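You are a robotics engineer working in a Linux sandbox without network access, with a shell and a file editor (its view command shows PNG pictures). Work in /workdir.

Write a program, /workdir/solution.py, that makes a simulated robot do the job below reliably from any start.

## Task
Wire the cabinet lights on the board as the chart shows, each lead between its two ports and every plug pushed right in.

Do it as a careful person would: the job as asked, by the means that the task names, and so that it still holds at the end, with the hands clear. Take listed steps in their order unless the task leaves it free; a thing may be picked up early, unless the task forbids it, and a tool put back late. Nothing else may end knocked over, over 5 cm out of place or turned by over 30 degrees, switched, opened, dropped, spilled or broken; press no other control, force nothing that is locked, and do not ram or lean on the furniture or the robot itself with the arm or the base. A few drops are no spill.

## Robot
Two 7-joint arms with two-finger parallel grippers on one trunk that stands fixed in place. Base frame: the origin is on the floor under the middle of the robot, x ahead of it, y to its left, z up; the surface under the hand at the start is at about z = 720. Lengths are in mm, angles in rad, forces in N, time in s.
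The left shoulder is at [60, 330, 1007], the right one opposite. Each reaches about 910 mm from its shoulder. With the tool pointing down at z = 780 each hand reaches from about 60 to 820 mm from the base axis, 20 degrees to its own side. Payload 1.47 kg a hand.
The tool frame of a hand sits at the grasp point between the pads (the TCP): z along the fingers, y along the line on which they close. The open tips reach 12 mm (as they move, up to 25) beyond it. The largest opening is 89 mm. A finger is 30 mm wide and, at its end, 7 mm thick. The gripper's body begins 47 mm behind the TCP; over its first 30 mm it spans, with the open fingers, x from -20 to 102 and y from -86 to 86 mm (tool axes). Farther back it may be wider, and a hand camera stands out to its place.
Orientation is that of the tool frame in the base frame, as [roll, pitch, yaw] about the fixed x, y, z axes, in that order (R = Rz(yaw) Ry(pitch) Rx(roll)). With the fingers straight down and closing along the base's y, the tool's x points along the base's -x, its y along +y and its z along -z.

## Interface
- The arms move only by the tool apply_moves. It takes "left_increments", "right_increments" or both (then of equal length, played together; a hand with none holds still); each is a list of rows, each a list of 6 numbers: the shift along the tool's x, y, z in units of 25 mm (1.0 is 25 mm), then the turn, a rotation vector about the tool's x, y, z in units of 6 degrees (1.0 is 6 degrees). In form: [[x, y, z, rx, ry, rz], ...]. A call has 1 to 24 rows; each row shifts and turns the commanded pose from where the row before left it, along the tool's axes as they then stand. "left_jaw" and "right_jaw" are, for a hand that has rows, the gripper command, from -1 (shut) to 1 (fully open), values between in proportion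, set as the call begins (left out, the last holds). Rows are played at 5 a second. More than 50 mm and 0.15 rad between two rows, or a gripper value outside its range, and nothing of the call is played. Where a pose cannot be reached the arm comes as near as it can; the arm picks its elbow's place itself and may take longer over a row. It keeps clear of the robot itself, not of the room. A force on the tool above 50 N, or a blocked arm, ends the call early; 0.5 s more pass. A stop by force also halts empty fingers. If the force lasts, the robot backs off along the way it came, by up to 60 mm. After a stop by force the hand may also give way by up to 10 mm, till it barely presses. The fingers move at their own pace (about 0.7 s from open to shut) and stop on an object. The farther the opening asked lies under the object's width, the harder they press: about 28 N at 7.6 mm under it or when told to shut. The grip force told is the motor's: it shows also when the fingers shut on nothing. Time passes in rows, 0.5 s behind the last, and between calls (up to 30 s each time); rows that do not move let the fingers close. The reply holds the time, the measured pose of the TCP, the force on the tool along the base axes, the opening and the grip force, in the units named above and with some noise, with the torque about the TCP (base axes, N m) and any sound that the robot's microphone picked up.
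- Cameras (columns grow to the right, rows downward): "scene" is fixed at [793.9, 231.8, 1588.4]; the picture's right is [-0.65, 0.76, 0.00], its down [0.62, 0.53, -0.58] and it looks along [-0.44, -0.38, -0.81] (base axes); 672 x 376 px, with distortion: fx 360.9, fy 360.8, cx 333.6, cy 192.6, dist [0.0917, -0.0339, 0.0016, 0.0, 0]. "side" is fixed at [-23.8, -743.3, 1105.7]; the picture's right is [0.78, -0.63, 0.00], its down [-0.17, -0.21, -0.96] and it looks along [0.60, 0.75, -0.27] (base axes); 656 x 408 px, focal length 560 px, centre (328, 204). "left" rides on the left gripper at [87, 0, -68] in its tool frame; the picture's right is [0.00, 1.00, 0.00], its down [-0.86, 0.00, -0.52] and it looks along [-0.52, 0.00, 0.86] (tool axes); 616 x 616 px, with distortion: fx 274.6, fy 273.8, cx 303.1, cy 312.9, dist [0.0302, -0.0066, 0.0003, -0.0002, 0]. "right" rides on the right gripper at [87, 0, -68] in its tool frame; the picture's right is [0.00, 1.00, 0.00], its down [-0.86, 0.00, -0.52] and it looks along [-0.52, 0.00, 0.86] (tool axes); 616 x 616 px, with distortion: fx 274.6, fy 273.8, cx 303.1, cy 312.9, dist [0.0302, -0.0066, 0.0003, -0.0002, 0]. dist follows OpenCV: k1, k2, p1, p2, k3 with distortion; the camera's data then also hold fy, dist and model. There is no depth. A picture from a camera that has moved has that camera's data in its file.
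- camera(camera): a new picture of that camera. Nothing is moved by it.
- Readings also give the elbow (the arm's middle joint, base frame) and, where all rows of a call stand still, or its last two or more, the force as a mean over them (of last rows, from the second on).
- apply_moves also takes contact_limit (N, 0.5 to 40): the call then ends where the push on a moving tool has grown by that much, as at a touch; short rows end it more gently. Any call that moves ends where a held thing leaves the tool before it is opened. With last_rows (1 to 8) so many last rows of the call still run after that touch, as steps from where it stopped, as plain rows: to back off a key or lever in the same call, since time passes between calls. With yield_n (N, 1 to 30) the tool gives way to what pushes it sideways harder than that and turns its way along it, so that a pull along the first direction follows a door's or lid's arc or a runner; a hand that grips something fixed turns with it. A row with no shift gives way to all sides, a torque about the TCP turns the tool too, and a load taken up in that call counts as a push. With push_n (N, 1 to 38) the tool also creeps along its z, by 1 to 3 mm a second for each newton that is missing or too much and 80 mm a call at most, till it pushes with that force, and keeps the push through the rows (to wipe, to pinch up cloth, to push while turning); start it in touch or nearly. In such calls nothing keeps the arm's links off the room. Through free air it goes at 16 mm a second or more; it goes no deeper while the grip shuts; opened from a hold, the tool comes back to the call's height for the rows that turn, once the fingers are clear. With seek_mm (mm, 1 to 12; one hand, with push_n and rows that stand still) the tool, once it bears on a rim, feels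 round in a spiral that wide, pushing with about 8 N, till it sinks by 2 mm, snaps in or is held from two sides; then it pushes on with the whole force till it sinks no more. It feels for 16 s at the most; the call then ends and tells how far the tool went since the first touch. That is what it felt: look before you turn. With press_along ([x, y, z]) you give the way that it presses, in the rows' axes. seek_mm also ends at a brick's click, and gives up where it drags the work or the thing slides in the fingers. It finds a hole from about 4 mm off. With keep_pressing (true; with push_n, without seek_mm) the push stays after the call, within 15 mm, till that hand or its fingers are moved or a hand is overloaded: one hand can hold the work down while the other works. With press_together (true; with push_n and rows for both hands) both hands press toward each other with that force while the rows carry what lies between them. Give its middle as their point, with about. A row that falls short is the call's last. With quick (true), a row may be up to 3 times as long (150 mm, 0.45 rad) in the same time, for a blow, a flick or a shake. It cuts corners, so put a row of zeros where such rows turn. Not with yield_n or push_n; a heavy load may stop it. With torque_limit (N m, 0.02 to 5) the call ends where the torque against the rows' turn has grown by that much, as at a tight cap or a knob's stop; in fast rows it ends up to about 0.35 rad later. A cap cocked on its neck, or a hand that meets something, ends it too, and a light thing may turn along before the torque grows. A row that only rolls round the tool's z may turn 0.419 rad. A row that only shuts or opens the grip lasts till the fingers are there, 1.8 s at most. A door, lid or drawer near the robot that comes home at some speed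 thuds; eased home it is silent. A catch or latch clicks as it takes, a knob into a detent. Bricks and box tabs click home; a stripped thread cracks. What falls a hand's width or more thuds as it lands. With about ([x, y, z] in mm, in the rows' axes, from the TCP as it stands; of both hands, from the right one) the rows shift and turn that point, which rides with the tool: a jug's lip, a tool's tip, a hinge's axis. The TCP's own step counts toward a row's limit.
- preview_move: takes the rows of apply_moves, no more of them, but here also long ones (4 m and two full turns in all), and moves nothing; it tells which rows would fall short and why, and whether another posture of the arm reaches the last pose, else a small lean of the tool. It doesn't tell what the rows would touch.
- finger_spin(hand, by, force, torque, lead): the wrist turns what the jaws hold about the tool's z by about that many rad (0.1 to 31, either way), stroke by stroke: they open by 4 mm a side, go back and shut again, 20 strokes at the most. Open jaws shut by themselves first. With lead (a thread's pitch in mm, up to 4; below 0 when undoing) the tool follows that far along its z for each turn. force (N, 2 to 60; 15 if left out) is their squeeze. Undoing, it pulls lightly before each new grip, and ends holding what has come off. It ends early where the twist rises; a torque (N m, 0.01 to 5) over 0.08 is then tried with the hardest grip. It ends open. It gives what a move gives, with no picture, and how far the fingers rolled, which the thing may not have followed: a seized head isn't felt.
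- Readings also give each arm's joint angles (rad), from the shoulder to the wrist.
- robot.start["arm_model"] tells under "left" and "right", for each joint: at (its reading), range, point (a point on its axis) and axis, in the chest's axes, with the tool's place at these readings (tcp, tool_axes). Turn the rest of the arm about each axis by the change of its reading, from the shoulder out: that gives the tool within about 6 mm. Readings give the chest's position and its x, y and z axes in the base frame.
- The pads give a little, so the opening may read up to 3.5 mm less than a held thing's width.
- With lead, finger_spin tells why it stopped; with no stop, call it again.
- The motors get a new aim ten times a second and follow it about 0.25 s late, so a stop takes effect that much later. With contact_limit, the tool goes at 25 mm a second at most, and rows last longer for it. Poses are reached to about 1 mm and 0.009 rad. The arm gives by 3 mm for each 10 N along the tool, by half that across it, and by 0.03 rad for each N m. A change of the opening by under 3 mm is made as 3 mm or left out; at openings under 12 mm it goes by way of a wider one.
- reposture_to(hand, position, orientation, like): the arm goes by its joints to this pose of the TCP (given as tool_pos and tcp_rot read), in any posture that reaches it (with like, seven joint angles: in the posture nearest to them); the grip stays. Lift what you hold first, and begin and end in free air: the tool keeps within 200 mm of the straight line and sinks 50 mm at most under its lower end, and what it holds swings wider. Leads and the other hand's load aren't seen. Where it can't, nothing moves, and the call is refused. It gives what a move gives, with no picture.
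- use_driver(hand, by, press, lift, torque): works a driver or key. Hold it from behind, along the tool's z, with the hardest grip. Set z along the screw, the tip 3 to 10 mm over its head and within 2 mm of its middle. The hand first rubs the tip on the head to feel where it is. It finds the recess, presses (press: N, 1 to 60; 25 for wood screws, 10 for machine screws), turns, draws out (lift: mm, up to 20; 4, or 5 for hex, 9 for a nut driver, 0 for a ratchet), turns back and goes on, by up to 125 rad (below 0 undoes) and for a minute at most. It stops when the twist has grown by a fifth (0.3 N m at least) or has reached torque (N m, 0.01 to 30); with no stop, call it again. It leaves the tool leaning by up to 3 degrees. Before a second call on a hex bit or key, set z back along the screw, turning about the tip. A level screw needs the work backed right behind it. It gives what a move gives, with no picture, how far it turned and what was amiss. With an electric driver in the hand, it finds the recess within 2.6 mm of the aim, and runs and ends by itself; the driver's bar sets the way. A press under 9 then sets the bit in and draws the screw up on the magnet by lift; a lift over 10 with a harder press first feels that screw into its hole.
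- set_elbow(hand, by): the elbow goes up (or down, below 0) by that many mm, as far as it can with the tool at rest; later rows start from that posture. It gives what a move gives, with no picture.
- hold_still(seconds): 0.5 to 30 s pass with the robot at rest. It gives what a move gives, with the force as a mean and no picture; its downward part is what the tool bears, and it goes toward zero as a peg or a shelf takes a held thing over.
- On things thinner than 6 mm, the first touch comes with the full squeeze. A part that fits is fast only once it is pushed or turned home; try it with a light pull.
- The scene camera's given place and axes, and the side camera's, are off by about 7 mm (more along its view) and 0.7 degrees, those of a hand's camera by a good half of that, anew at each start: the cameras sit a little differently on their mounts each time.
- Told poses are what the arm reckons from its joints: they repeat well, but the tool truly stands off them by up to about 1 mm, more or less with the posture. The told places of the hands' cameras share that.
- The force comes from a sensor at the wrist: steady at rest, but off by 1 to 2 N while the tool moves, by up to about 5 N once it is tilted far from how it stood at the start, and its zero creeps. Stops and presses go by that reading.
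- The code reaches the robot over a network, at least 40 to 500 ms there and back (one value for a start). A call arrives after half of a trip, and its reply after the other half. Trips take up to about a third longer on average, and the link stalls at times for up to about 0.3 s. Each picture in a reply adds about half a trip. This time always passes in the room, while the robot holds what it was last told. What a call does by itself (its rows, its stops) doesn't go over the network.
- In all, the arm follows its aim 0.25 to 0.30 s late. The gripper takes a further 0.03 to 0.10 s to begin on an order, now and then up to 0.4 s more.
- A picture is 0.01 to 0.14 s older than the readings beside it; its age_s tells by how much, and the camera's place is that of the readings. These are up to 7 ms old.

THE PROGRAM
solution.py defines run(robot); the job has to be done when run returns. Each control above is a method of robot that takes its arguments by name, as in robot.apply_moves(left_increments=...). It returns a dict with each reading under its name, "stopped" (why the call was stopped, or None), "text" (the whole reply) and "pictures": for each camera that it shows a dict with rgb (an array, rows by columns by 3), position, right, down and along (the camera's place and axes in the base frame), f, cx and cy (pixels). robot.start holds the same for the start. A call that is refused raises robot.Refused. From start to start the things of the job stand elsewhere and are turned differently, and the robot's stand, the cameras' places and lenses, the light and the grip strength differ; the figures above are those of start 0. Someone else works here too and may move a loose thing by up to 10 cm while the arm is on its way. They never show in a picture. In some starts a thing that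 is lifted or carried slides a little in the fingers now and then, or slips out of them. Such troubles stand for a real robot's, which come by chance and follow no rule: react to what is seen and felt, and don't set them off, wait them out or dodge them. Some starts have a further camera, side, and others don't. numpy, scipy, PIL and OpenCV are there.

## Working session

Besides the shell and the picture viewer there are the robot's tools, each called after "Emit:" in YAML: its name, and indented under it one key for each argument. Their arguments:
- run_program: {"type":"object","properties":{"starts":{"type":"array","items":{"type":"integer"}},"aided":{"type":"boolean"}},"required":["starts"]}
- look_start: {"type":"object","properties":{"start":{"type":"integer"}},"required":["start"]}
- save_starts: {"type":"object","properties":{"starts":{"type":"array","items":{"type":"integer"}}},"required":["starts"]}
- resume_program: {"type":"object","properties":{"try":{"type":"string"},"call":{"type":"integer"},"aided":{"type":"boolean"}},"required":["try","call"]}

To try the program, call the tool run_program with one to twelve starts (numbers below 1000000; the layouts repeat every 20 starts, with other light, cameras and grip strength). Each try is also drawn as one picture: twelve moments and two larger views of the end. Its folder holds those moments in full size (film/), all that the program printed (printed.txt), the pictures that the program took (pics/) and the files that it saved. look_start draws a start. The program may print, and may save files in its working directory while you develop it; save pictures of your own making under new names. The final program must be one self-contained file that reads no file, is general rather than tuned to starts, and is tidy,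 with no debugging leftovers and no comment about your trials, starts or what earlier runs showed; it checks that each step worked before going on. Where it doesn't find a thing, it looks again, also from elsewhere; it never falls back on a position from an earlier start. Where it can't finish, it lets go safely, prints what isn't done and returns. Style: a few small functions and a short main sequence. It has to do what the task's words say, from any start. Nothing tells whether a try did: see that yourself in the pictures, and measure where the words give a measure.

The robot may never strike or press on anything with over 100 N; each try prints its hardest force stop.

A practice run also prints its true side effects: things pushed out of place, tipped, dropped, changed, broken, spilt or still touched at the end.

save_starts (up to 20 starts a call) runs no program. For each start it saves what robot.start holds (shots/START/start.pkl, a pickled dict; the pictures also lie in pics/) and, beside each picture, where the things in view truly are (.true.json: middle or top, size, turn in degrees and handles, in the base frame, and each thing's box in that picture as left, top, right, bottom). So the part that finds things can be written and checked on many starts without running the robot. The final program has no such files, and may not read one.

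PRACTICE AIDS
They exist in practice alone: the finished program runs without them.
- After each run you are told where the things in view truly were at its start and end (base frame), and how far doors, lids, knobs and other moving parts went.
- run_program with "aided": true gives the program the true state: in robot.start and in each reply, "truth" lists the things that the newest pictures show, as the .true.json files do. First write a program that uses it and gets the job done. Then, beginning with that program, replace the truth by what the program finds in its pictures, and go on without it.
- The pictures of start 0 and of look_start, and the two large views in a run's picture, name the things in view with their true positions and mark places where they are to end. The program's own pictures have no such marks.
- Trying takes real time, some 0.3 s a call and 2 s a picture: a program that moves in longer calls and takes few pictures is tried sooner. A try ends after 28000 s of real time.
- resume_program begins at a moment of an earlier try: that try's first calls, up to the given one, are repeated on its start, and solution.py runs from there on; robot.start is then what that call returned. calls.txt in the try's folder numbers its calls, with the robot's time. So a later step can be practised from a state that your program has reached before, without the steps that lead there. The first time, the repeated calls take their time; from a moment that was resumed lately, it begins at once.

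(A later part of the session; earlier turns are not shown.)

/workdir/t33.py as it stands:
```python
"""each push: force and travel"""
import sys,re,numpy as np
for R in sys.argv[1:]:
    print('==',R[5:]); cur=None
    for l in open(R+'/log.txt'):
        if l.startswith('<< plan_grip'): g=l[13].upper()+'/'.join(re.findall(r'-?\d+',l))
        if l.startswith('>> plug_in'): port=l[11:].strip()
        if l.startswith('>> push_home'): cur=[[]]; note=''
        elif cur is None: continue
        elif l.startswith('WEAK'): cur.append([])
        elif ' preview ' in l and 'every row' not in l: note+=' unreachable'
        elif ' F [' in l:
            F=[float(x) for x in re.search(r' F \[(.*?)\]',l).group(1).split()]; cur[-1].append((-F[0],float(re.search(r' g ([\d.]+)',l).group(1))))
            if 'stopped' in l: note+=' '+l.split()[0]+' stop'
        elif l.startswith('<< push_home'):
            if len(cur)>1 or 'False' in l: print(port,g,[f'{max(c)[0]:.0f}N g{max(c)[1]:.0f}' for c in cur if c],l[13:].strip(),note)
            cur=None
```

```bash
cd /workdir && cp -r src src_024 && python t33.py runs/024_start221 runs/024_start131; python summ.py runs/024_start215 | sed -E 's/stopped in row ([0-9]+) \((left|right) hand\): the force on the tool /[\1]/g; s/ Trouble//g; s/; the c?}/}/g; s/changed by as much as was asked/touch/g; s/; the comm[^)]*//g; s/!! line_up[^!]*no longer[^)]*\)/NOTSEEN/' | cut -c1-190 | uniq -c | cut -c6-; grep -B12 -m1 "^!! line_up" runs/024_start215/log.txt | grep shot | sed -E 's/ board .*(bla\([^)]*\)) (bla\([^)]*\)).*/ \1 \2/; s/ board .*(bla\([^)]*\)).*/ \1/'
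```

```text
== 024_start221
LIGHT C R7/0 ['15N g13', '18N g8'] True 
LIGHT A R7/0 ['15N g13', '22N g8'] True 
SPLITTER 3 R7/0 ['16N g13', '21N g8'] True 
SPLITTER 2 R7/0 ['16N g13', '13N g7'] True 
SPLITTER 1 R7/0 ['14N g13', '14N g7'] True 
== 024_start131
LIGHT C R7/0 ['15N g12', '20N g7'] True 
LIGHT B R7/0 ['13N g12', '14N g7'] True 
LIGHT A L7/-24 ['15N g12', '19N g8'] True 
SPLITTER 3 L7/-12 ['14N g12', '18N g8'] True 
SPLITTER 1 R15/24 ['14N g12', '22N g8'] True 
DIMMER OUT L7/0 ['16N g12', '16N g8'] True 
DRIVER OUT L7/0 ['16N g12', '17N g8'] True 
 1 == runs/024_start215
 1 blue LIGHT C: R7/0 at [41.2 -304.8] 0 push FAIL Fx-33 Fy2 Fz-4 !! push_home('the plug did not snap in') !! plug_in('the plug did not snap in')
 1 blue LIGHT C: R7/0 at [66.5 -278.7] 9 push ok Fx-19 Fy-3 Fz-6
 1 blue: R7/0 at [41.7 -154.3] -0
 1 green LIGHT B: R7/0 at [41.6 -114.9] 0
 1 green LIGHT B: R7/0 at [51.1 -216.5] -14 push ok Fx-16 Fy-3 Fz-8
 1 black LIGHT A: R7/0 at [41.3 15.] 1
 3 black LIGHT A: R7/0 R7/0 R7/0 R7/0 NOTSEEN
 4 black SPLITTER 3: R7/0 R7/0 R7/0 R7/0 NOTSEEN
 1 green SPLITTER 2: L7/0 at [41.4 -22.3] 34 push FAIL Fx-34 Fy-6 Fz-4 !! push_home('the plug did not snap in') !! plug_in('the plug did not snap in') {#533 [4]touch}
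 1 green SPLITTER 2: R7/0 R7/0 at [3.1 -21.7] -6 {#552 [4]touch} {#554 [1]touch} push FAIL Fx-36 Fy6 Fz-6 !! push_home('the plug did not snap in') !! plug_in('the plug did not snap in')
 1 green SPLITTER 2: R7/0 at [34.6 -27.1] -3 push ok Fx-31 Fy-5 Fz-6
 1 blue SPLITTER 1: R7/0 at [33.4 -249.8] -17 push FAIL Fx-34 Fy-4 Fz-4 !! push_home('the plug did not snap in') !! plug_in('the plug did not snap in')
 1 blue SPLITTER 1: L7/0 at [34.6 -65.7] 3 {#719 [4]touch} push FAIL Fx-35 Fy-8 Fz-8 !! push_home('the plug did not snap in') !! plug_in('the plug did not snap in') {#763 [13]touch} !! lay_down
 1 blue SPLITTER 1: L7/0 at [38.9 -50.9] 11 {#778 [4]touch} push ok Fx-31 Fy-9 Fz-6
 1 yellow SPLITTER IN: L7/0 at [40.8 124.9] 0
 1 yellow SPLITTER IN: L7/0 at [54.5 43.4] -11 push ok Fx-20 Fy-5 Fz-5
 1 yellow DIMMER OUT: L7/0 at [41.9 193.5] 41
 1 yellow DIMMER OUT: L7/0 at [62.3 114.1] 5 push ok Fx-14 Fy-4 Fz-4
 1 red DIMMER IN: L7/0 at [41. 234.9] 0
 1 red DIMMER IN: L7/0 at [52.8 158.6] -10 push ok Fx-10 Fy-3 Fz-4
 1 red DRIVER OUT: L7/0 at [42.3 305.1] 40 push FAIL Fx-31 Fy-2 Fz4 !! push_home('the plug did not snap in') !! plug_in('the plug did not snap in')
 1 red DRIVER OUT: L7/0 at [28.4 228.6] 13 push ok Fx-18 Fy-4 Fz-6
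 1 black LIGHT A: R7/0 R7/0 at [68. -136.3] -10 push ok Fx-17 Fy-4 Fz-5
 1 black SPLITTER 3: L7/0 at [16.1 22.7] 58 {#1150 [15]touch} !! pick_up("[15]touch; the  {#1156 [5]touch} !! drag_clear("[5]touch; th
 1 black SPLITTER 3: R7/0 R7/0 R7/0 R7/0 at [14. 25.2] 58 {#1193 [15]touch; the} !! pick_up("[15]touch; the {#1199 [4]touch} !! drag_clear("[4]touch; t
 1 black SPLITTER 3: R7/0 R7/0 at [11. 24.7] 62 {#1222 [4]touch}
 1 black SPLITTER 3: R7/0 at [49.5 -59.2] 11 push ok Fx-34 Fy-6 Fz-7
 1 elbow x 115 |y| 532 z 1098
#345 shot 59 r bla(4,12,738;56,90) bla(50,-135,738;-6,90)
#349 shot 60 r bla(3,12,738;56,90) bla(50,-135,738;-6,90)
```

```bash
cd /workdir && cat build.sh && wc -l src/*.py && cat src/motion.py
```

```text
#!/bin/bash
cd /workdir; if [ "$1" = final ]; then cat src/vision.py src/motion.py > solution.py; else cat src/vision.py src/motion.py src/dev.py $1 > solution.py; fi; python -c "import ast;ast.parse(open('solution.py').read())"; wc -l solution.py
   52 src/dev.py
   30 src/faults.py
  453 src/motion.py
   12 src/probe.py
  233 src/vision.py
  780 total


class Trouble(Exception):
    """A step did not work as it should."""


def rows_between(start, goal, step, swing):
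    """Increments that lead straight from one pose (position, axes) to another."""
    shift, spin = goal[0] - start[0], Rotation.from_matrix(start[1].T @ goal[1]).as_rotvec()
    count = int(np.ceil(max(np.linalg.norm(shift) / step, np.linalg.norm(spin) / swing, 1)))
    turned = [start[1] @ Rotation.from_rotvec(spin * k / count).as_matrix() for k in range(count)]
    return [[*(shift @ axes / count / 25), *(np.degrees(spin) / count / 6)] for axes in turned]


class Arm:
    """Its errors are the seven joints' offsets, then the camera's shift and turn in the tool."""

    def __init__(self, robot, side):
        self.robot, self.side, self.sign = robot, side, 1 if side == "left" else -1
        self.shoulder, self.errors, self.snaps = np.array([60, 330 * self.sign, 1007]), np.zeros(13), 0
        self.read(robot.start)

    def read(self, reply):
        self.told, angles, self.force, self.gap, self.joints = (
            np.array(reply[f"{self.side}_{name}"], float)
            for name in ("tool_pos", "tcp_rot", "wrist_force", "finger_gap", "joint angles"))
        shift, spin = np.split(self.errors[:7] @ self.joint_effects(self.told), 2)
        self.position = self.told + shift
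        self.snaps += "snap" in reply["text"]
        self.axes = (Rotation.from_rotvec(spin) * Rotation.from_euler("xyz", angles)).as_matrix()
        return reply

    def joint_effects(self, point):
        """How a point on the hand shifts and turns for a small turn of each joint."""
        start = self.robot.start
        model, chest = start["arm_model"][self.side], np.array(start["chest axes"])
        pivots, axes = start["chest position"] + model["point"] @ chest, model["axis"] @ chest
        for k, change in enumerate(self.joints - model["at"]):
            spin = Rotation.from_rotvec(axes[k] * change)
            pivots[k:], axes[k:] = pivots[k] + spin.apply(pivots[k:] - pivots[k]), spin.apply(axes[k:])
        return np.hstack([np.cross(axes, point - pivots), axes])

    def play(self, rows, gap=None, **options):
        options[self.side + "_increments"] = np.array(rows, float).tolist()
        if gap is not None:
            options[self.side + "_jaw"] = gap / 44.4 - 1
        return self.read(self.robot.apply_moves(**options))

    def move(self, position, axes=None, gap=None, step=35, slack=6, **options):
        """Through free air; a stop or a lasting shortfall is trouble."""
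        goal = position, self.axes if axes is None else axes
        for _ in range(3):
            rows = rows_between((self.position, self.axes), goal, step, 0.13)
            stopped = self.play(rows[:24], gap, **options)["stopped"]
            off = np.linalg.norm(self.position - position)
            if stopped or len(rows) <= 24 and off < 4.5 or np.linalg.norm(self.force) > 10:
                break
        if stopped or off > slack:
            raise Trouble(stopped or f"the {self.side} hand fell short")

    def creep(self, position, axes=None):
        """Slowly, close to things; a touch is trouble."""
        self.move(position, axes, step=4, contact_limit=10)

    def feel(self, position):
        """Slowly, till the place is reached or something is touched; tells whether it is reached."""
        self.play(rows_between((self.position, self.axes), (position, self.axes), 4, 0.13), contact_limit=5)
        return self.position[2] < position[2] + 3

    def nudge(self, shift, step=3):
        """Shifts the aim, not the measured pose, so that a force can be built up."""
        return self.play(rows_between((np.zeros(3), self.axes), (shift, self.axes), step, 0.13))

    def bear(self, force):
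        """Nudges till the tool feels this force; tells whether it does."""
        for _ in range(12):
            excess = self.force - force
            if np.linalg.norm(excess) < 4:
                return True
            if self.nudge(np.clip(excess * GIVE, -7, 7))["stopped"]:
                break
        return False

    def set_gap(self, gap):
        self.play([[0] * 6], gap)

    def holds_plug(self):
        return 6 < self.gap < 15

    def can_follow(self, poses):
        path = [(self.position, self.axes), *poses]
        rows = [row for leg in zip(path, path[1:]) for row in rows_between(*leg, 400, 0.8)]
        reply = self.robot.preview_move(**{self.side + "_increments": np.array(rows).tolist()})
        return "fall short" not in reply["text"]

    def look(self):
        self.read(self.robot.hold_still(seconds=0.5))
        return View(self.robot.camera(camera=self.side)["pictures"][self.side], self)


class Bench:
    """The two arms, where the board stands, and the ports of the steps that are done."""

    def __init__(self, robot):
        self.arms, self.board, self.done = [Arm(robot, "left"), Arm(robot, "right")], None, set()

    def missing(self):
        return [(colour, port) for colour, port in STEPS if port and port not in self.done]

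    def loose(self, colour):
        return sum(other == colour for other, _ in self.missing())

    def other(self, arm):
        return self.arms[arm is self.arms[0]]

    def pose(self, point, yaw=0, pitch=0, roll=0):
        return self.board.at(point), self.board.axes @ turn(yaw, pitch, roll) @ DOWN

    def goal(self, port):
        """The frame of a plug that is seated in a port, or that waits aside."""
        return Frame(*self.board.at([FACE, PORTS[port], PORT_Z] if port else ASIDE), self.board.yaw)

    def holes(self, views, reach):
        found = [(view, port, find_hole(view, self.board, port, reach)) for view in views for _, port in self.missing()]
        return [hole for hole in found if hole[2] is not None]


def go_home(bench, arm):
    """Up and back to where the hand overlooks its half of the board, with the elbow out."""
    position, axes = bench.pose([-40, 230 * arm.sign, 950], 10 * arm.sign, 10)
    if arm.position[2] < 860 and arm.nudge([0, 0, 880 - arm.position[2]], step=25)["stopped"]:
        raise Trouble(f"the {arm.side} hand could not rise")
    if np.linalg.norm(arm.told - position) > 10:
        angles = Rotation.from_matrix(axes).as_euler("xyz")
        arm.read(arm.robot.reposture_to(hand=arm.side, position=position.tolist(),
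                                        orientation=angles.tolist(), like=ELBOW_OUT))


def survey(bench, arm):
    """Views of the ports from many places and tilts."""
    views = [arm.look()]
    for (yaw, pitch, roll), y in SURVEY:
        pose = bench.pose([35, y * arm.sign, 840], yaw * arm.sign, pitch, roll * arm.sign)
        if arm.can_follow([pose]):
            arm.move(*pose, gap=OPEN, slack=50)
            views.append(arm.look())
    go_home(bench, arm)
    return views


def calibrate(bench):
    """Finds the board's frame, and the errors of the arms and their cameras, from the ports' holes."""
    bench.board = find_board([arm.look() for arm in bench.arms])
    if bench.board is None:
        for arm in bench.arms:
            arm.move(arm.position + [15, 0, 35])
        raise Trouble("the board is not in sight")
    for arm in bench.arms:
        go_home(bench, arm)
    surveys = [survey(bench, arm) for arm in bench.arms]

    def misses(values):
        bench.board = Frame(*values[:4])
        for arm, views, errors in zip(bench.arms, surveys, values[4:].reshape(2, -1)):
            arm.errors = errors * ERROR_SIZES
            for view in views:
                view.correct(arm.errors)
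        return [hole_misses(bench.board, seen) for seen in holes]

    values = np.r_[bench.board.origin, bench.board.yaw, np.zeros(2 * len(ERROR_SIZES))]
    for reach, loss in ((18, "soft_l1"), (10, "cauchy"), (4, "cauchy")):
        holes = [bench.holes(views, reach) for views in surveys]
        values = least_squares(lambda v: np.concatenate([v[2:3], v[4:], *misses(v)]), values,
                               loss=loss, x_scale="jac").x
        left_over = misses(values)
    if any(len(miss) < 50 or np.percentile(abs(miss), 80) > 0.8 for miss in left_over):
        raise Trouble("the ports' holes do not fit together")


def hole_misses(board, holes):
    return np.ravel([view.project(board.at([FACE, PORTS[port], PORT_Z])) - pixel for view, port, pixel in holes])


def track_board(bench, views, reach=12):
    """Follows the board by the free holes in these views."""
    holes, old = bench.holes(views, reach), bench.board

    def misfit(values):
        return np.r_[values[2] - old.yaw, hole_misses(Frame(*values[:2], old.origin[2], values[2]), holes)]

    x, y, yaw = least_squares(misfit, [*old.origin[:2], old.yaw], loss="soft_l1").x
    bench.board = Frame(x, y, old.origin[2], yaw)


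def overview(bench):
    """Both hands' views of the whole board. Follows the board, and notes ports that are empty again."""
    for arm in bench.arms:
        go_home(bench, arm)
    views = [arm.look() for arm in bench.arms]
    rough, ends = find_board(views), [[0, -END, 0], [0, END, 0]]
    if rough and abs(rough.at(ends) - bench.board.at(ends)).max() > 12:
        bench.board = Frame(*rough.origin[:2], bench.board.origin[2], rough.yaw)
        track_board(bench, views, 15)
    for port in bench.done & set(PORTS):
        if any(find_hole(view, bench.board, port, 4) is not None for view in views):
            print(f"{port} is empty again")
            bench.done.remove(port)
    return views


def lying_plugs(bench, views, colour):
    """The loose plugs of a colour, each from the view that shows it best."""
    fits = [fit for view in views for fit in find_plugs(view, bench.board, colour, bench.done & set(PORTS))]
    fits.sort(key=lambda fit: -fit[1])
    plugs = []
    for plug, agreement in fits:
        if agreement > max(0.8, fits[0][1] - 0.12) and all(apart(plug, other, -14) > 11 for other in plugs):
            plugs.append(plug)
    return plugs[:bench.loose(colour)]


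def apart(plug, other, along):
    return np.linalg.norm(plug.at([along, 0, 0]) - other.at([along, 0, 0]))


def choose_plug(bench, views, colour):
    """The rightmost loose plug of a colour; if not all of them show from afar, the board is searched from nearer."""
    plugs = lying_plugs(bench, views, colour)
    for y in (-50, 50, -150, 150, -250, 250):
        if len(plugs) == bench.loose(colour):
            break
        arm = bench.arms[y < 0]
        arm.move(*bench.pose([10, y, 880], pitch=10), gap=88)
        views = [*views, arm.look()]
        plugs = lying_plugs(bench, views, colour)
        go_home(bench, arm)
    if not plugs:
        raise Trouble(f"no loose {colour} plug is in sight")
    return min(plugs, key=lambda plug: bench.board.local(plug.origin)[1])


class Grip:
    """How a hand holds a plug: from above, with the fingers pitched forward and their tips at a place on it."""

    def __init__(self, arm, pitch, roll, tips):
        self.arm, self.roll, self.axes = arm, roll, turn(pitch=pitch) @ DOWN
        self.offset = tips - FINGER * self.axes[:, 2] + [0, 0, 15 * np.sin(np.radians(pitch))]

    def pose(self, plug, shift=(0, 0, 0), rolled=False):
        axes = plug.axes @ turn(roll=self.roll * rolled)
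        return plug.at(shift) + axes @ self.offset, axes @ self.axes

    def short_of(self, socket):
        """How far the hand still has to go to seat the plug."""
        return (self.pose(socket, rolled=True)[0] - self.arm.position) @ socket.axes[:, 0]


def plan_grip(bench, plug, goal):
    """The hand and its tilt that take a plug to its goal with the least stretch."""
    def path(grip):
        return [grip.pose(plug, [0, 0, HOVER]), grip.pose(plug), grip.pose(plug, [0, 0, HOVER]),
                grip.pose(goal, [-30, 0, 30], True), grip.pose(goal, [15, 0, 0], True)]

    def cost(grip):
        reaches = [np.linalg.norm(p - 247 * axes[:, 2] - grip.arm.shoulder) for p, axes in path(grip)]
        tilt = np.degrees(np.arcsin(grip.axes[0, 2])) + abs(grip.roll) / 2
        return max(0, max(reaches) - 690) + tilt + reaches[-1] / 8 - grip.arm.sign * (plug.yaw - goal.yaw) / 4

    _, y, z = bench.board.local(goal.origin)
    arms = [arm for arm in bench.arms if HOLD_APART.min() - y * arm.sign <= HOLD_END]
    rolls = (0, 12, 24) if z > LYING_Z + 10 else (0,)
    grips = [Grip(arm, pitch, -arm.sign * roll, BY_BODY) for arm, pitch, roll in product(arms, (7, 15), rolls)]
    for grip in sorted(grips, key=cost):
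        if grip.arm.can_follow(path(grip)):
            return grip
    raise Trouble("neither hand can carry the plug there")


def line_up(bench, plug, goal, colour):
    """Brings a hand over the plug, following it if it has been moved. Returns the grip and the plug."""
    for back, side in ((0, 0), (-20, 0), (0, 15), (0, -15)):
        grip, aimed = plan_grip(bench, plug, goal), plug
        go_home(bench, bench.other(grip.arm))
        grip.arm.move(*grip.pose(plug, [back, side, HOVER]), gap=OPEN)
        view = grip.arm.look()
        track_board(bench, [view])
        near = [seen for seen in lying_plugs(bench, [view], colour) if apart(seen, aimed, -14) < 25]
        plug = min(near, key=lambda seen: apart(seen, aimed, -14), default=aimed)
        if near and max(apart(plug, aimed, 0), apart(plug, aimed, -30)) < 7:
            return grip, plug
    raise Trouble(f"the {colour} plug is no longer where it was")


def pick_up(grip, plug):
    """Grips a plug, with the fingers closer if they land on something beside it, and lifts it."""
    arm = grip.arm
    arm.creep(*grip.pose(plug, [0, 0, 14]))
    if not arm.feel(grip.pose(plug)[0]):
        arm.set_gap(16)
        arm.feel(grip.pose(plug)[0])
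    arm.set_gap(0)
    offset = plug.local(arm.position) * [1, 0, 1]
    if not 10 < arm.gap < 15 or offset[2] > grip.offset[2] + 3:
        arm.set_gap(OPEN)
        raise Trouble("the plug was not gripped well")
    grip.offset = offset
    arm.move(*grip.pose(plug, [0, 0, CARRY_Z - LYING_Z]), step=20)


def drag_clear(board, arm, plug):
    """Draws a plug that cannot be taken where it lies away from the ports, by its cord."""
    grip = Grip(arm, 15, 0, BY_CORD)
    arm.creep(np.r_[arm.position[:2], 835])
    arm.creep(*grip.pose(plug, [-20, 0, HOVER]))
    arm.creep(*grip.pose(plug, [-4, 0, 14]))
    arm.feel(grip.pose(plug)[0])
    arm.set_gap(0)
    arm.creep(arm.position + board.axes @ [np.clip(-board.local(plug.origin)[0], -45, 45), 0, 4])


def lay_down(grip, spot):
    grip.arm.move(*grip.pose(spot, [0, 0, CARRY_Z - LYING_Z]), step=20)
    grip.arm.creep(*grip.pose(spot, [0, 0, 14]))
    grip.arm.feel(grip.pose(spot)[0])
    grip.arm.set_gap(OPEN)


def barest_first(board, views, spots, xs):
    """Orders spots (x, y) by the bare wood that shows around them; of equally bare ones the earlier leads."""
    woods = [(view, tint_maps(view, board)["wood"]) for view in views]
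    patch = grid(np.arange(*xs, 2), np.arange(-20, 21, 2), WOOD_Z)
    bare = [max(view.sample(wood, board.at(patch + [x, y, 0])).mean() for view, wood in woods) for x, y in spots]
    return [spots[k] for k in np.argsort(np.linspace(0, 0.03, len(spots)) - bare)]


def put_back(bench, grip, views, plug, goal):
    """Lays a held plug on bare wood between its goal and where it lay, to be taken anew."""
    ys = np.linspace(*bench.board.local(np.array([goal.origin, plug.origin]))[:, 1], 8)
    places = barest_first(bench.board, views, [(x, y) for y in ys for x in (15, -5, 35)], (-44, 12))
    spots = (Frame(*bench.board.at([x, y, LYING_Z]), bench.board.yaw) for x, y in places)
    grip.arm.creep(np.r_[grip.arm.position[:2], CARRY_Z + grip.offset[2]])
    lay_down(grip, next((spot for spot in spots if grip.arm.can_follow([grip.pose(spot)])), plug))


def hold_board(bench, arm, port, views):
    """Presses on bare wood near the board's edge and pulls against the push to come."""
    spots = [(-121, y) for y in PORTS[port] + arm.sign * HOLD_APART if abs(y) <= HOLD_END]
    x, y = barest_first(bench.board, views, spots, (-20, 16))[0]
    reach = np.linalg.norm((bench.board.at([x, y, 0]) - arm.shoulder)[:2])
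    axes = bench.pose([0, 0, 0], pitch=np.interp(reach, [400, 650], [-12, 5]))[1]
    touching = bench.board.at([x, y, WOOD_Z + 15 * abs(axes[2, 0])]) - FINGER * axes[:, 2]
    arm.move(touching + [0, 0, 80], axes, gap=0, step=45)
    arm.creep(touching + [0, 0, 4], axes)
    if not arm.bear(arm.force + bench.board.axes @ HOLD) or abs(arm.position[2] - touching[2]) > 7:
        raise Trouble("the board could not be held")


def push(grip, socket):
    """Pushes straight, giving way to side forces, till the plug snaps in or slides in the fingers; True if it snaps."""
    arm = grip.arm
    idle, snaps, firm = arm.force, arm.snaps, -np.inf
    for _ in range(35):
        force, short = (arm.force - idle) @ socket.axes, grip.short_of(socket)
        if force[0] > -5:
            line = arm.position
        elif force[0] < -17:
            firm = max(firm, short)
        if arm.snaps > snaps or force[0] < -33 or short < max(firm - 4, -6):
            break
        _, side, up = force * GIVE + 0.7 * (line - arm.position) @ socket.axes
        ahead = 0.5 if np.hypot(*force[1:]) > 4 else 3 if force[0] > -8 else 2
        if arm.nudge(socket.axes @ [ahead, side, up + 0.4 * (force[0] < -1.5)])["stopped"]:
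            break
    arm.bear(idle)
    return arm.snaps > snaps


def push_home(grip, socket):
    """Seats the plug, from behind its body if the grip alone is too weak; else draws it out again."""
    arm, behind = grip.arm, Grip(grip.arm, 0, grip.roll, BY_NECK)
    arm.creep(*grip.pose(socket, [-11, 0, 0], True))
    snapped = arm.holds_plug() and push(grip, socket)
    halfway = not snapped and arm.holds_plug() and grip.short_of(socket) < 3
    if halfway and arm.can_follow([behind.pose(socket, rolled=True)]):
        arm.set_gap(OPEN)
        arm.creep(*behind.pose(socket, [-6, 0, 0], True))
        arm.set_gap(0)
        grip.offset, grip.axes = behind.offset, behind.axes
        snapped = push(grip, socket)
    if not snapped:
        arm.nudge(socket.axes @ [-35, 0, 0])
        raise Trouble("the plug did not snap in")


def plug_in(bench, grip, port, views):
    arm, holder = grip.arm, bench.other(grip.arm)
    arm.move(*grip.pose(bench.goal(port), [-35, 0, CARRY_Z - PORT_Z], True), step=20)
    arm.creep(*grip.pose(bench.goal(port), [-33, 0, 0], True))
    try:
        hold_board(bench, holder, port, views)
        track_board(bench, [arm.look()])
        push_home(grip, bench.goal(port))
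        arm.set_gap(OPEN)
    finally:
        holder.nudge(bench.board.axes @ [14, 0, 24])


def carry(bench, colour, port):
    """Takes the next loose plug of a colour to its port, or aside if the port is None."""
    views = overview(bench)
    grip, plug = line_up(bench, choose_plug(bench, views, colour), bench.goal(port), colour)
    lifted = False
    try:
        if bench.board.local(plug.at([[-4, -40, 0], [-4, 40, 0]]))[:, 0].max() > FACE:
            raise Trouble("the plug lies too close to the ports")
        pick_up(grip, plug)
        lifted = True
        if port is None:
            lay_down(grip, bench.goal(port))
        else:
            plug_in(bench, grip, port, views)
        bench.done.add(port)
    except Trouble:
        if grip.arm.holds_plug():
            put_back(bench, grip, views, plug, bench.goal(port))
        elif not lifted:
            drag_clear(bench.board, grip.arm, plug)
        raise
    finally:
        if grip.arm.gap < OPEN - 3:
            grip.arm.set_gap(OPEN)


def persist(robot, step, *arguments, tries=4):
    for _ in range(tries):
        try:
            step(*arguments)
            return True
        except (Trouble, robot.Refused) as trouble:
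            print(f"{step.__name__}: {trouble}")
    return False


def run(robot):
    bench = Bench(robot)
    if persist(robot, calibrate, bench):
        for _ in range(2):
            for colour, port in STEPS:
                if port not in bench.done:
                    persist(robot, carry, bench, colour, port)
            persist(robot, overview, bench)
    missing = [f"{colour} in {port}" for colour, port in bench.missing()]
    print("Not done: " + ", ".join(missing) if missing else "All leads are plugged in.")
```

```bash
cd /workdir && cat src/vision.py
```

```text
"""Wires the cabinet lights: one hand plugs each lead in while the other holds the board."""
from itertools import product

import cv2
import numpy as np
from scipy import ndimage
from scipy.optimize import least_squares
from scipy.spatial.transform import Rotation

# The board's own frame: origin under its middle, x towards the ports, y to the left (mm).
NEAR, FACE, END = -145.0, 75.0, 330.0
WOOD_Z, LYING_Z, PORT_Z = 732.0, 738.3, 777.0
PORTS = {"DRIVER OUT": 225, "DIMMER IN": 160, "DIMMER OUT": 110, "SPLITTER IN": 47,
         "SPLITTER 1": 9, "SPLITTER 2": -29, "SPLITTER 3": -67,
         "LIGHT A": -140, "LIGHT B": -212, "LIGHT C": -284}

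# Shares of red, green and blue in a picture that is balanced on the board's wood.
TINTS = {"wood": (.335, .333, .332), "red": (.53, .205, .265), "yellow": (.42, .42, .16),
         "black": (.255, .305, .44), "green": (.185, .47, .345), "blue": (.13, .245, .625)}

# A plug's body, strain relief and cord: from, to (along it, from its shoulder) and radius.
PLUG_PARTS = ((-28, 0, 6.2), (-33, -28, 4.1), (-38, -33, 3.4), (-46, -38, 2.0))

# The chart's wiring, ordered so that no lead is trapped under another. The blue lead's second
# plug waits aside (None) until the green and black leads, which lie inside it, are in.
STEPS = [("blue", "LIGHT C"), ("blue", None), ("green", "LIGHT B"), ("black", "LIGHT A"),
         ("black", "SPLITTER 3"), ("green", "SPLITTER 2"), ("blue", "SPLITTER 1"),
         ("yellow", "SPLITTER IN"), ("yellow", "DIMMER OUT"), ("red", "DIMMER IN"), ("red", "DRIVER OUT")]
ASIDE = (35, -248, LYING_Z)

# The left hand's tilts (yaw, pitch, roll) and places along the board for calibrating; the right mirrors them.
SURVEY = list(product([(-30, 10, 0), (0, 15, -25), (0, 35, 0), (0, 7, 15), (50, 10, 0)], [30, 130, 225]))
ERROR_SIZES = np.repeat([0.02, 10, 0.02], [7, 3, 3])

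DOWN = np.diag([-1.0, 1.0, -1.0])
ELBOW_OUT = [-1.4, 0.5, 1.8, 2.4, -0.5, 1.0, -2.2]
FINGER, OPEN, HOVER, CARRY_Z = 24.4, 24.0, 75.0, 805.0
GIVE = np.array([0.35, 0.2, 0.33])  # mm that the arm's aim moves for each newton
BY_BODY, BY_NECK, BY_CORD = (-18.5, 0, -5.1), (-44, 0, -11), (-55, 0, -6)  # the fingertips' place on a plug

# The hand that holds the board: the force on it, its distances from the port (best first), its farthest place.
HOLD, HOLD_APART, HOLD_END = (10, 0, 30), np.array([190, 180, 200, 170, 210, 160, 220, 150, 230, 140, 250, 270]), 305


def turn(yaw=0.0, pitch=0.0, roll=0.0):
    """Degrees; pitch swings hanging fingers forward, roll swings them to the left."""
    return Rotation.from_euler("ZXY", [yaw, roll, -pitch], degrees=True).as_matrix()


def grid(xs, ys, zs):
    return np.stack(np.meshgrid(xs, ys, zs, indexing="ij"), -1).squeeze()


class Frame:
    """An upright frame, of the board or of a plug (origin at its shoulder, x along its pin)."""

    def __init__(self, x, y, z, yaw):
        self.origin, self.yaw, self.axes = np.array([x, y, z]), yaw, turn(yaw)

    def at(self, points):
        return self.origin + np.asarray(points, float) @ self.axes.T

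    def local(self, points):
        return (points - self.origin) @ self.axes


class View:
    """A hand camera's picture, placed by the arm's readings and their known errors."""

    def __init__(self, picture, arm):
        self.picture, self.rgb = picture, picture["rgb"]
        corners = [[x, side * (arm.gap / 2 + y), z] for x in (-16, 16) for side in (-1, 1)
                   for y, z in ((9, 25), (22, -5), (50, -47))]
        self.fingers = arm.position + corners @ arm.axes.T
        self.effects = np.vstack([arm.joint_effects(picture["position"]), np.kron(np.eye(2), arm.axes.T)])
        self.correct(arm.errors)

    def correct(self, errors):
        shift, spin = np.split(errors @ self.effects, 2)
        self.eye = self.picture["position"] + shift
        self.axes = Rotation.from_rotvec(spin).apply([self.picture[k] for k in ("right", "down", "along")])

    def project(self, points):
        pic, seen = self.picture, (points - self.eye) @ self.axes.T
        x, y = (seen[..., k] / np.maximum(seen[..., 2], 1e-3) for k in (0, 1))
        k1, k2, p1, p2, k3 = pic.get("dist", np.zeros(5))
        r = np.minimum(x * x + y * y, 4)
        gain = 1 + r * (k1 + r * (k2 + r * k3))
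        u = x * gain + 2 * p1 * x * y + p2 * (r + 2 * x * x)
        v = y * gain + 2 * p2 * x * y + p1 * (r + 2 * y * y)
        return np.stack([pic["f"] * u + pic["cx"], pic.get("fy", pic["f"]) * v + pic["cy"]], -1)

    def sample(self, image, points):
        """The image's values where a grid of points appears in it, zero outside."""
        pixels = self.project(points).clip(-1e4, 1e4).astype(np.float32)
        return cv2.remap(image.astype(np.float32), pixels, None, cv2.INTER_LINEAR)


def wood_guesses(view, points):
    """For each of several colour casts, which of the points would show bare wood under it."""
    logs = np.log(cv2.GaussianBlur(view.rgb, (0, 0), 1) + np.float32(1))
    tint = view.sample(logs[..., ::2] - logs[..., 1:2], points)
    woods = product(np.arange(0, 0.55, 0.07), np.arange(-0.7, -0.15, 0.07))
    return [np.float32(np.linalg.norm(tint - wood, axis=2) < 0.16) for wood in woods]


def standing_out(mask):
    """At each point, how much fuller a patch of the board's size is than its surroundings."""
    inner, outer = (ndimage.uniform_filter(mask, size, mode="nearest") for size in ((55, 165), (75, 185)))
    return np.ravel(inner - outer)


def find_board(views):
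    """The board's rough frame, or None. Each view's cast is taken as the one that best brings the board out."""
    points, votes = grid(np.arange(0, 1000, 4), np.arange(-750, 750, 4), WOOD_Z), 0
    guesses = [wood_guesses(view, points) for view in views]
    scores = np.array([[standing_out(wood) for wood in woods] for woods in guesses])
    for view, woods, cast in zip(views, guesses, scores[..., scores.max(1).sum(0).argmax()].argmax(1)):
        votes = np.clip(votes + 2 * woods[cast] - view.sample(np.ones(view.rgb.shape[:2]), points), -1, 1)
    patch, best, board = grid(np.arange(-272, 273, 4), np.arange(-392, 393, 4), 0), 0.55, None
    for yaw in range(-20, 21):
        x, y, _ = np.moveaxis(patch @ turn(yaw), -1, 0)
        shape = (x > NEAR) & (x < FACE) & (abs(y) < END)
        match = cv2.filter2D(votes, -1, shape / shape.sum(), borderType=cv2.BORDER_CONSTANT)
        if match.max() > best:
            best, board = match.max(), Frame(*points.reshape(-1, 3)[match.argmax(), :2], 0, yaw)
    return board


def find_hole(view, board, port, reach, step=0.4):
    """The pixel of a port's dark hole, sought within reach of where it should be, or None."""
    span = np.arange(-reach - 8, reach + 8.1, step)
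    points = board.at(grid(FACE, PORTS[port] + span, PORT_Z + span))
    sight, pixels = board.at([FACE, PORTS[port], PORT_Z]) - view.eye, view.project(points)
    if pixels.min() < 3 or pixels.max() > len(view.rgb) - 4 or sight @ board.axes[:, 0] < 0.3 * np.linalg.norm(sight):
        return None
    face = view.sample(np.log(view.rgb.mean(2) + 10), points)
    y, z = np.meshgrid(*[np.arange(-17, 18) * step] * 2)
    radius, angle = np.hypot(y, z), np.arctan2(y, z)
    masks = [radius < 2.8] + [(abs(radius - 5.25) < 0.95) & (np.cos(angle - k * np.pi / 4) > 0.9) for k in range(8)]
    middle, *rim = [cv2.filter2D(face, -1, mask / mask.sum()) for mask in masks]
    y, z = np.meshgrid(span, span, indexing="ij")
    score = np.where(np.hypot(y, z) < reach, np.min(rim, 0) - middle - np.ptp(rim, axis=0) / 2, -1)
    peak = np.unravel_index(score.argmax(), score.shape)
    if score[peak] < 0.25:
        return None
    light, centre = np.mean(rim, 0)[peak], (y[peak], z[peak])
    dark = np.clip(2 * (light - face) / (light - middle[peak]) - 0.5, 0, 1)
    for _ in range(3):
        weights = dark * (np.hypot(y - centre[0], z - centre[1]) < 5) + 1e-9
        centre = np.average(y, weights=weights), np.average(z, weights=weights)
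    return view.project(board.at([FACE, PORTS[port] + centre[0], PORT_Z + centre[1]]))


def tint_maps(view, board):
    """For each of TINTS, how much each pixel looks like it, from 0 to 1."""
    spots = board.at(grid(np.arange(NEAR, FACE, 4), np.arange(-END, END, 4), WOOD_Z))
    wood = view.sample(view.rgb, spots).reshape(-1, 3)
    wood = wood[(wood[:, 0] > 1.3 * wood[:, 2]) & (wood[:, 0] > 60)]
    if len(wood) < 100:
        return {name: np.zeros(view.rgb.shape[:2]) for name in TINTS}
    balanced = cv2.GaussianBlur(view.rgb + np.float32(1), (0, 0), 0.7) / np.median(wood, 0)
    shares = balanced / balanced.sum(2, keepdims=True)
    unlike = {name: np.linalg.norm(shares - tint, axis=2) for name, tint in TINTS.items()}
    first, second = np.sort(list(unlike.values()), 0)[:2]
    tints = {name: np.clip(0.5 + (first + second - 2 * own) / 0.1, 0, 1) for name, own in unlike.items()}
    light = balanced.mean(2)
    around = cv2.morphologyEx(light, cv2.MORPH_CLOSE, np.ones((41, 41))).clip(0.4, 1.2)
    dark = np.clip((0.77 - light / around) / 0.25 + np.minimum(shares[..., 2] - 0.345, 0.02) / 0.06, 0, 1)
    plain = np.minimum(tints["wood"] + tints["black"], 1)
    return {**tints, "black": dark * (0.7 * plain + 0.3 * tints["black"]), "wood": tints["wood"] * (1 - dark)}


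def outside_plug(eye, points):
    """How far points level with a plug's axis appear outside its outline; all in the plug's frame."""
    dx, dy, dz = np.moveaxis(points - eye, -1, 0)
    across = np.hypot(dy, dz)
    off = abs(points[..., 1] * dz) / across
    along = points[..., 0] - points[..., 1] * dx * dy / across ** 2
    parts = []
    for start, end, radius in PLUG_PARTS:
        chord = np.sqrt(np.clip(radius ** 2 - off ** 2, 0, None)) * abs(dx) / across
        parts.append(np.max([off - radius, start - along - chord, along - chord - end], 0))
    return np.min(parts, 0)


def fit_plug(view, tint, guess):
    """The plug's frame near a guess, and how well its outline agrees with the picture (up to 1)."""
    points = guess.at(grid(np.arange(-46, 18.1, 0.8), np.arange(-14, 14.1, 0.8), 0))
    seen = ndimage.grey_closing(view.sample(tint, points), 7).ravel()  # fills in highlights

    def misfit(values):
        x, y, yaw, blur = values
        plug = Frame(x, y, guess.origin[2], yaw)
        outside = outside_plug(plug.local(view.eye), plug.local(points)).ravel()
        return 0.5 - 0.5 * np.tanh(outside - 1.5 * np.tanh(blur)) - seen

    fit = least_squares(misfit, [*guess.origin[:2], guess.yaw, 0], x_scale=[1, 1, 3, 0.3], ftol=1e-3, max_nfev=25)
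    return Frame(*fit.x[:2], guess.origin[2], fit.x[2]), 1 - 2 * fit.cost / (np.sum((fit.fun + seen) ** 2) + 1)


def find_plugs(view, board, colour, seated, step=1.5):
    """The plugs of a colour that lie on the board, as (frame, agreement)."""
    tints = tint_maps(view, board)
    boxes = [board.at(grid([FACE - 38, FACE], PORTS[port] + np.array([-7, 7]), [PORT_Z - 7, PORT_Z + 7])) for port in seated]
    for corners in [view.fingers, *boxes]:
        pixels = view.project(corners).reshape(-1, 2)
        if abs(pixels).max() < 2000:
            cv2.fillConvexPoly(tints[colour], cv2.convexHull(pixels.astype(np.int32)), 0)
    points = board.at(grid(np.arange(NEAR, FACE - 8, step), np.arange(2 - END, END, step), LYING_Z))
    own, wood = view.sample(tints[colour], points), view.sample(tints["wood"], points)
    patch, yaws, scores = grid(*[np.arange(-24, 25) * step] * 2, 0), np.arange(-180, 180, 10), []
    for yaw in yaws:
        u, v, _ = np.moveaxis(patch @ turn(yaw), -1, 0)
        body = (abs(u) < 12) & (abs(v) < 4.5) | (abs(u + 21) < 9) & (abs(v) < 2)
        around = (abs(u + 2) < 28) & (abs(v) < 14) & ((abs(v) > 8.5) | (u > 18))
        scores.append(cv2.filter2D(own, -1, body / body.sum() - around / around.sum())
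                      * np.minimum(1, 2.5 * cv2.filter2D(wood, -1, around / around.sum())))
    best, plugs = np.max(scores, 0), []
    peaks = (best > 0.45) & (best == ndimage.maximum_filter(best, 11))
    for i, j in np.argwhere(peaks)[np.argsort(-best[peaks])[:4]]:
        yaw = yaws[np.argmax([score[i, j] for score in scores])]
        ways = board.yaw + np.array([yaw, yaw % 360 - 180])
        fits = [fit_plug(view, tints[colour], Frame(*points[i, j] + turn(way) @ [14, 0, 0], way)) for way in ways]
        plugs.append(max(fits, key=lambda fit: fit[1]))
    return [(plug, agreement) for plug, agreement in plugs if well_seen(view, board, plug)]


def well_seen(view, board, plug):
    pixels, eye = view.project(plug.at([[-46, 0, 0], [8, 0, 0]])), plug.local(view.eye)
    x, y, _ = board.local(plug.at([-14, 0, 0]))
    in_picture = pixels.min() > 12 and pixels.max() < len(view.rgb) - 12
    return in_picture and eye[2] > 0.5 * np.linalg.norm(eye) and NEAR < x < FACE - 8 and abs(y) < END
```

```bash
cd /workdir && ls runs | tail -8 && cat t33.py && python t33.py runs/024_start131 | head -40; python t33.py runs/024_start215 | head -40
```

```text
023_start131
023_start200
023_start210
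023_start221
024_start131
024_start200
024_start215
024_start221
"""each push: force and travel"""
import sys,re,numpy as np
for R in sys.argv[1:]:
    print('==',R[5:]); cur=None
    for l in open(R+'/log.txt'):
        if l.startswith('<< plan_grip'): g=l[13].upper()+'/'.join(re.findall(r'-?\d+',l))
        if l.startswith('>> plug_in'): port=l[11:].strip()
        if l.startswith('>> push_home'): cur=[[]]; note=''
        elif cur is None: continue
        elif l.startswith('WEAK'): cur.append([])
        elif ' preview ' in l and 'every row' not in l: note+=' unreachable'
        elif ' F [' in l:
            F=[float(x) for x in re.search(r' F \[(.*?)\]',l).group(1).split()]; cur[-1].append((-F[0],float(re.search(r' g ([\d.]+)',l).group(1))))
            if 'stopped' in l: note+=' '+l.split()[0]+' stop'
        elif l.startswith('<< push_home'):
            if len(cur)>1 or 'False' in l: print(port,g,[f'{max(c)[0]:.0f}N g{max(c)[1]:.0f}' for c in cur if c],l[13:].strip(),note)
            cur=None
== 024_start131
LIGHT C R7/0 ['15N g12', '20N g7'] True 
LIGHT B R7/0 ['13N g12', '14N g7'] True 
LIGHT A L7/-24 ['15N g12', '19N g8'] True 
SPLITTER 3 L7/-12 ['14N g12', '18N g8'] True 
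SPLITTER 1 R15/24 ['14N g12', '22N g8'] True 
DIMMER OUT L7/0 ['16N g12', '16N g8'] True 
DRIVER OUT L7/0 ['16N g12', '17N g8'] True 
== 024_start215
LIGHT C R7/0 ['33N g12'] False 
SPLITTER 2 L7/0 ['34N g12'] False 
SPLITTER 2 R7/0 ['36N g12'] False 
SPLITTER 1 R7/0 ['34N g12'] False 
SPLITTER 1 L7/0 ['35N g12'] False 
DRIVER OUT L7/0 ['31N g12'] False 
```

```bash
cd /workdir && cat src/dev.py src/faults.py; cat summ.py | head -50
```

```text
# ---- practice logging ----
import pickle, time, traceback
np.set_printoptions(precision=1, suppress=True, linewidth=220)
LOG = open('log.txt', 'w'); DATA = []; STATE = {}
def log(*a): print(*a, file=LOG, flush=True)
def extra(r): return [l[:260] for l in r['text'].split('\n') if l and not l.startswith(('left_', 'right_', 'chest', 'clock', 'stops so far')) and 'joints allow' not in l]
def plugs_txt(T, b): return ' '.join(f"{t['name'][:3]}({p[0]:.0f},{p[1]:.0f},{p[2]:.0f};{t['yaw']+90-b.yaw:.0f},{t['tilt']})" for t in T if 'plug' in t['name'] for p in [b.local(np.array(t['centre']))])
class Spy:
    def __init__(s, r): s.r, s.start, s.Refused, s.n = r, r.start, r.Refused, 0
    def __getattr__(s, name):
        def call(**kw):
            r = getattr(s.r, name)(**kw); s.n += 1
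            side = kw.get('hand') or kw.get('camera') or ('left' if 'left_increments' in kw else 'right')
            b = STATE['bench'].board or Frame(0, 0, 0, 0)
            if name == 'camera':
                arm = STATE['bench'].arms[side == 'right']; T = r.get('truth', [])
                tb = [t for t in T if t['name'] == 'lighting board']
                log(f'#{s.n} shot {len(DATA)} {side[0]}', 'board', b.origin, round(b.yaw, 2), [(t['centre'][:2], t['yaw'] + 90) for t in tb], plugs_txt(T, b))
                DATA.append(dict(side=side, tag=STATE.get('tag', ''), r={k: v for k, v in STATE['still'].items() if k not in ('pictures', 'text', 'truth')}, start={k: v for k, v in s.start.items() if k not in ('pictures', 'text', 'truth')}, m=arm.errors.copy(), pic=r['pictures'][side], T=T, board=(*b.origin[:2], b.yaw), bz=b.origin[2], seated=STATE['bench'].done & set(PORTS)))
            elif name == 'preview_move': log(f'#{s.n} preview', side[0], extra(r))
            elif name == 'hold_still': STATE['still'] = r
            else:
                log(f"#{s.n} {r['clock']:.0f}s {name[:3]} {side[0]}", b.local(np.array(r[side + '_tool_pos'])), 'F', np.array(r[side + '_wrist_force']), 'g', r[side + '_finger_gap'], np.array(r[side + '_joint angles']), np.array(r[side + '_elbow']).astype(int), *extra(r))
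            return r
        return call
def spy(name, show=lambda r: ''):
    f = globals()[name]
    def g(*a, **k):
        STATE['tag'] = name
        log('>>', name, *[x for x in a if isinstance(x, str)])
        try: r = f(*a, **k)
        except Exception as e:
            if name == 'push_home': log('<< push_home False')
            log('!!', name, repr(e)[:200]); raise
        if show(r) != '': log('<<', name, show(r))
        return r
    g.__name__ = name; globals()[name] = g
def fr(p): b = STATE['bench'].board; return f'{b.local(p.origin)} {p.yaw - b.yaw:.0f}'
for n in 'carry pick_up lay_down hold_board plug_in overview put_back drag_clear'.split(): spy(n)
spy('calibrate', lambda r: [a.errors * np.repeat([1000, 1, 1000], [7, 3, 3]) for a in STATE['bench'].arms])
spy('push_home', lambda r: 'True'); spy('choose_plug', fr); spy('line_up', lambda r: fr(r[1]))
spy('track_board', lambda r: f"{STATE['bench'].board.origin} {STATE['bench'].board.yaw:.2f}")
spy('plan_grip', lambda g: f'{g.arm.side} pitch {np.degrees(np.arcsin(g.axes[0, 2])):.0f} roll {g.roll}')
_Bench = Bench
def Bench(robot): STATE['bench'] = _Bench(robot); return STATE['bench']
_run = run
def run(robot):
    try: _run(Spy(robot))
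    except Exception: log(traceback.format_exc()); print(traceback.format_exc()[-600:])
    finally: pickle.dump(DATA, open('data.pkl', 'wb'))

# ---- injected faults ----
FAULTS = {}
def choose_faults(board):
    if board.origin[0] > 600: return {p: ['weak'] for p in PORTS}
    kinds = ['drop-33', 'miss', 'drop-33', 'drop-60', 'drop-33'] if board.origin[0] < 500 else ['miss', 'drop-33', 'drop-18', 'drop-33', 'miss']
    return {p: [kinds[k % 5]] for k, p in enumerate(PORTS)}
_plug_in, _push_home, _push = plug_in, push_home, push
def plug_in(bench, grip, port, views):
    if not FAULTS: FAULTS.update(choose_faults(bench.board))
    f = STATE['fault'] = FAULTS[port].pop(0) if FAULTS.get(port) else ''
    log('FAULT', f)
    if f.startswith('drop'):
        grip.arm.move(*grip.pose(bench.goal(port), [min(-35, int(f[4:])), 0, CARRY_Z - PORT_Z], True), step=20)
        if f != 'drop-60': grip.arm.creep(*grip.pose(bench.goal(port), [int(f[4:]), 0, 0], True))
        grip.arm.set_gap(OPEN); raise Trouble('dropped')
    _plug_in(bench, grip, port, views)
def push_home(grip, socket):
    _push_home(grip, Frame(*socket.at([0, 5.5, 0]), socket.yaw) if STATE['fault'] == 'miss' else socket)
def push(grip, socket):
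    if STATE['fault'] != 'weak': return _push(grip, socket)
    STATE['fault'] = ''; arm = grip.arm; nudge = arm.nudge; f0 = arm.force.copy()
    def weak(shift, step=3):
        if (f0 - arm.force) @ socket.axes[:, 0] > 13.5 and shift @ socket.axes[:, 0] > 0:
            log('WEAK'); grip.short_of = lambda s: grip.__dict__.pop('short_of') and 0
            return dict(text='', stopped='weak')
        return nudge(shift, step)
    arm.nudge = weak
    try: return _push(grip, socket)
    finally: del arm.nudge
import sys,re,numpy as np
for R in sys.argv[1:]:
    L=open(R+'/log.txt').read().split('\n'); print('==',R)
    line='';F=[];mode=''; el=[]
    for l in L:
        if l.startswith('>> carry'):
            if line: print(line)
            line=l[9:]+':'
        elif l.startswith('<< line_up'): line+=' at '+re.sub(r'\s+',' ',l[11:]).replace(' 738.3','').replace('[ ','[')
        elif l.startswith('<< plan_grip'): line+=' '+l[13].upper()+'/'.join(re.findall(r'-?\d+',l))
        elif l.startswith('>> push_home'): mode='push';F=[]
        elif l.startswith('<< push_home'):
            mode=''; line+=f" push {'ok' if 'True' in l else 'FAIL'} Fx{min(f[0] for f in F):.0f} Fy{max((f[1] for f in F),key=abs):.0f} Fz{max((f[2] for f in F),key=abs):.0f}" if F else ' push none'
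        elif l.startswith('!!') and not l.startswith('!! carry'): line+=' '+l[:110]
        elif l.startswith('#') and ' F [' in l:
            f=[float(x) for x in re.search(r' F \[(.*?)\]',l).group(1).split()]
            if mode: F.append(f)
            m=re.search(r'\[ *(-?\d+) +(-?\d+) +(\d+)\]',l)
            if m: el.append([int(x) for x in m.groups()])
            ex=l[l.rfind(']',0,m.end() if m else None)+1:].strip()
            if ex and ex!='heard: snap' and not ex.startswith('the arm'): line+=' {'+l.split()[0]+' '+ex[:90]+'}'
        elif l.startswith('Traceback') or 'Error' in l: line+=' '+l
    print(line)
    if el: el=np.array(el); print('elbow x',el[:,0].min(),'|y|',abs(el[:,1]).max(),'z',el[:,2].min())
```

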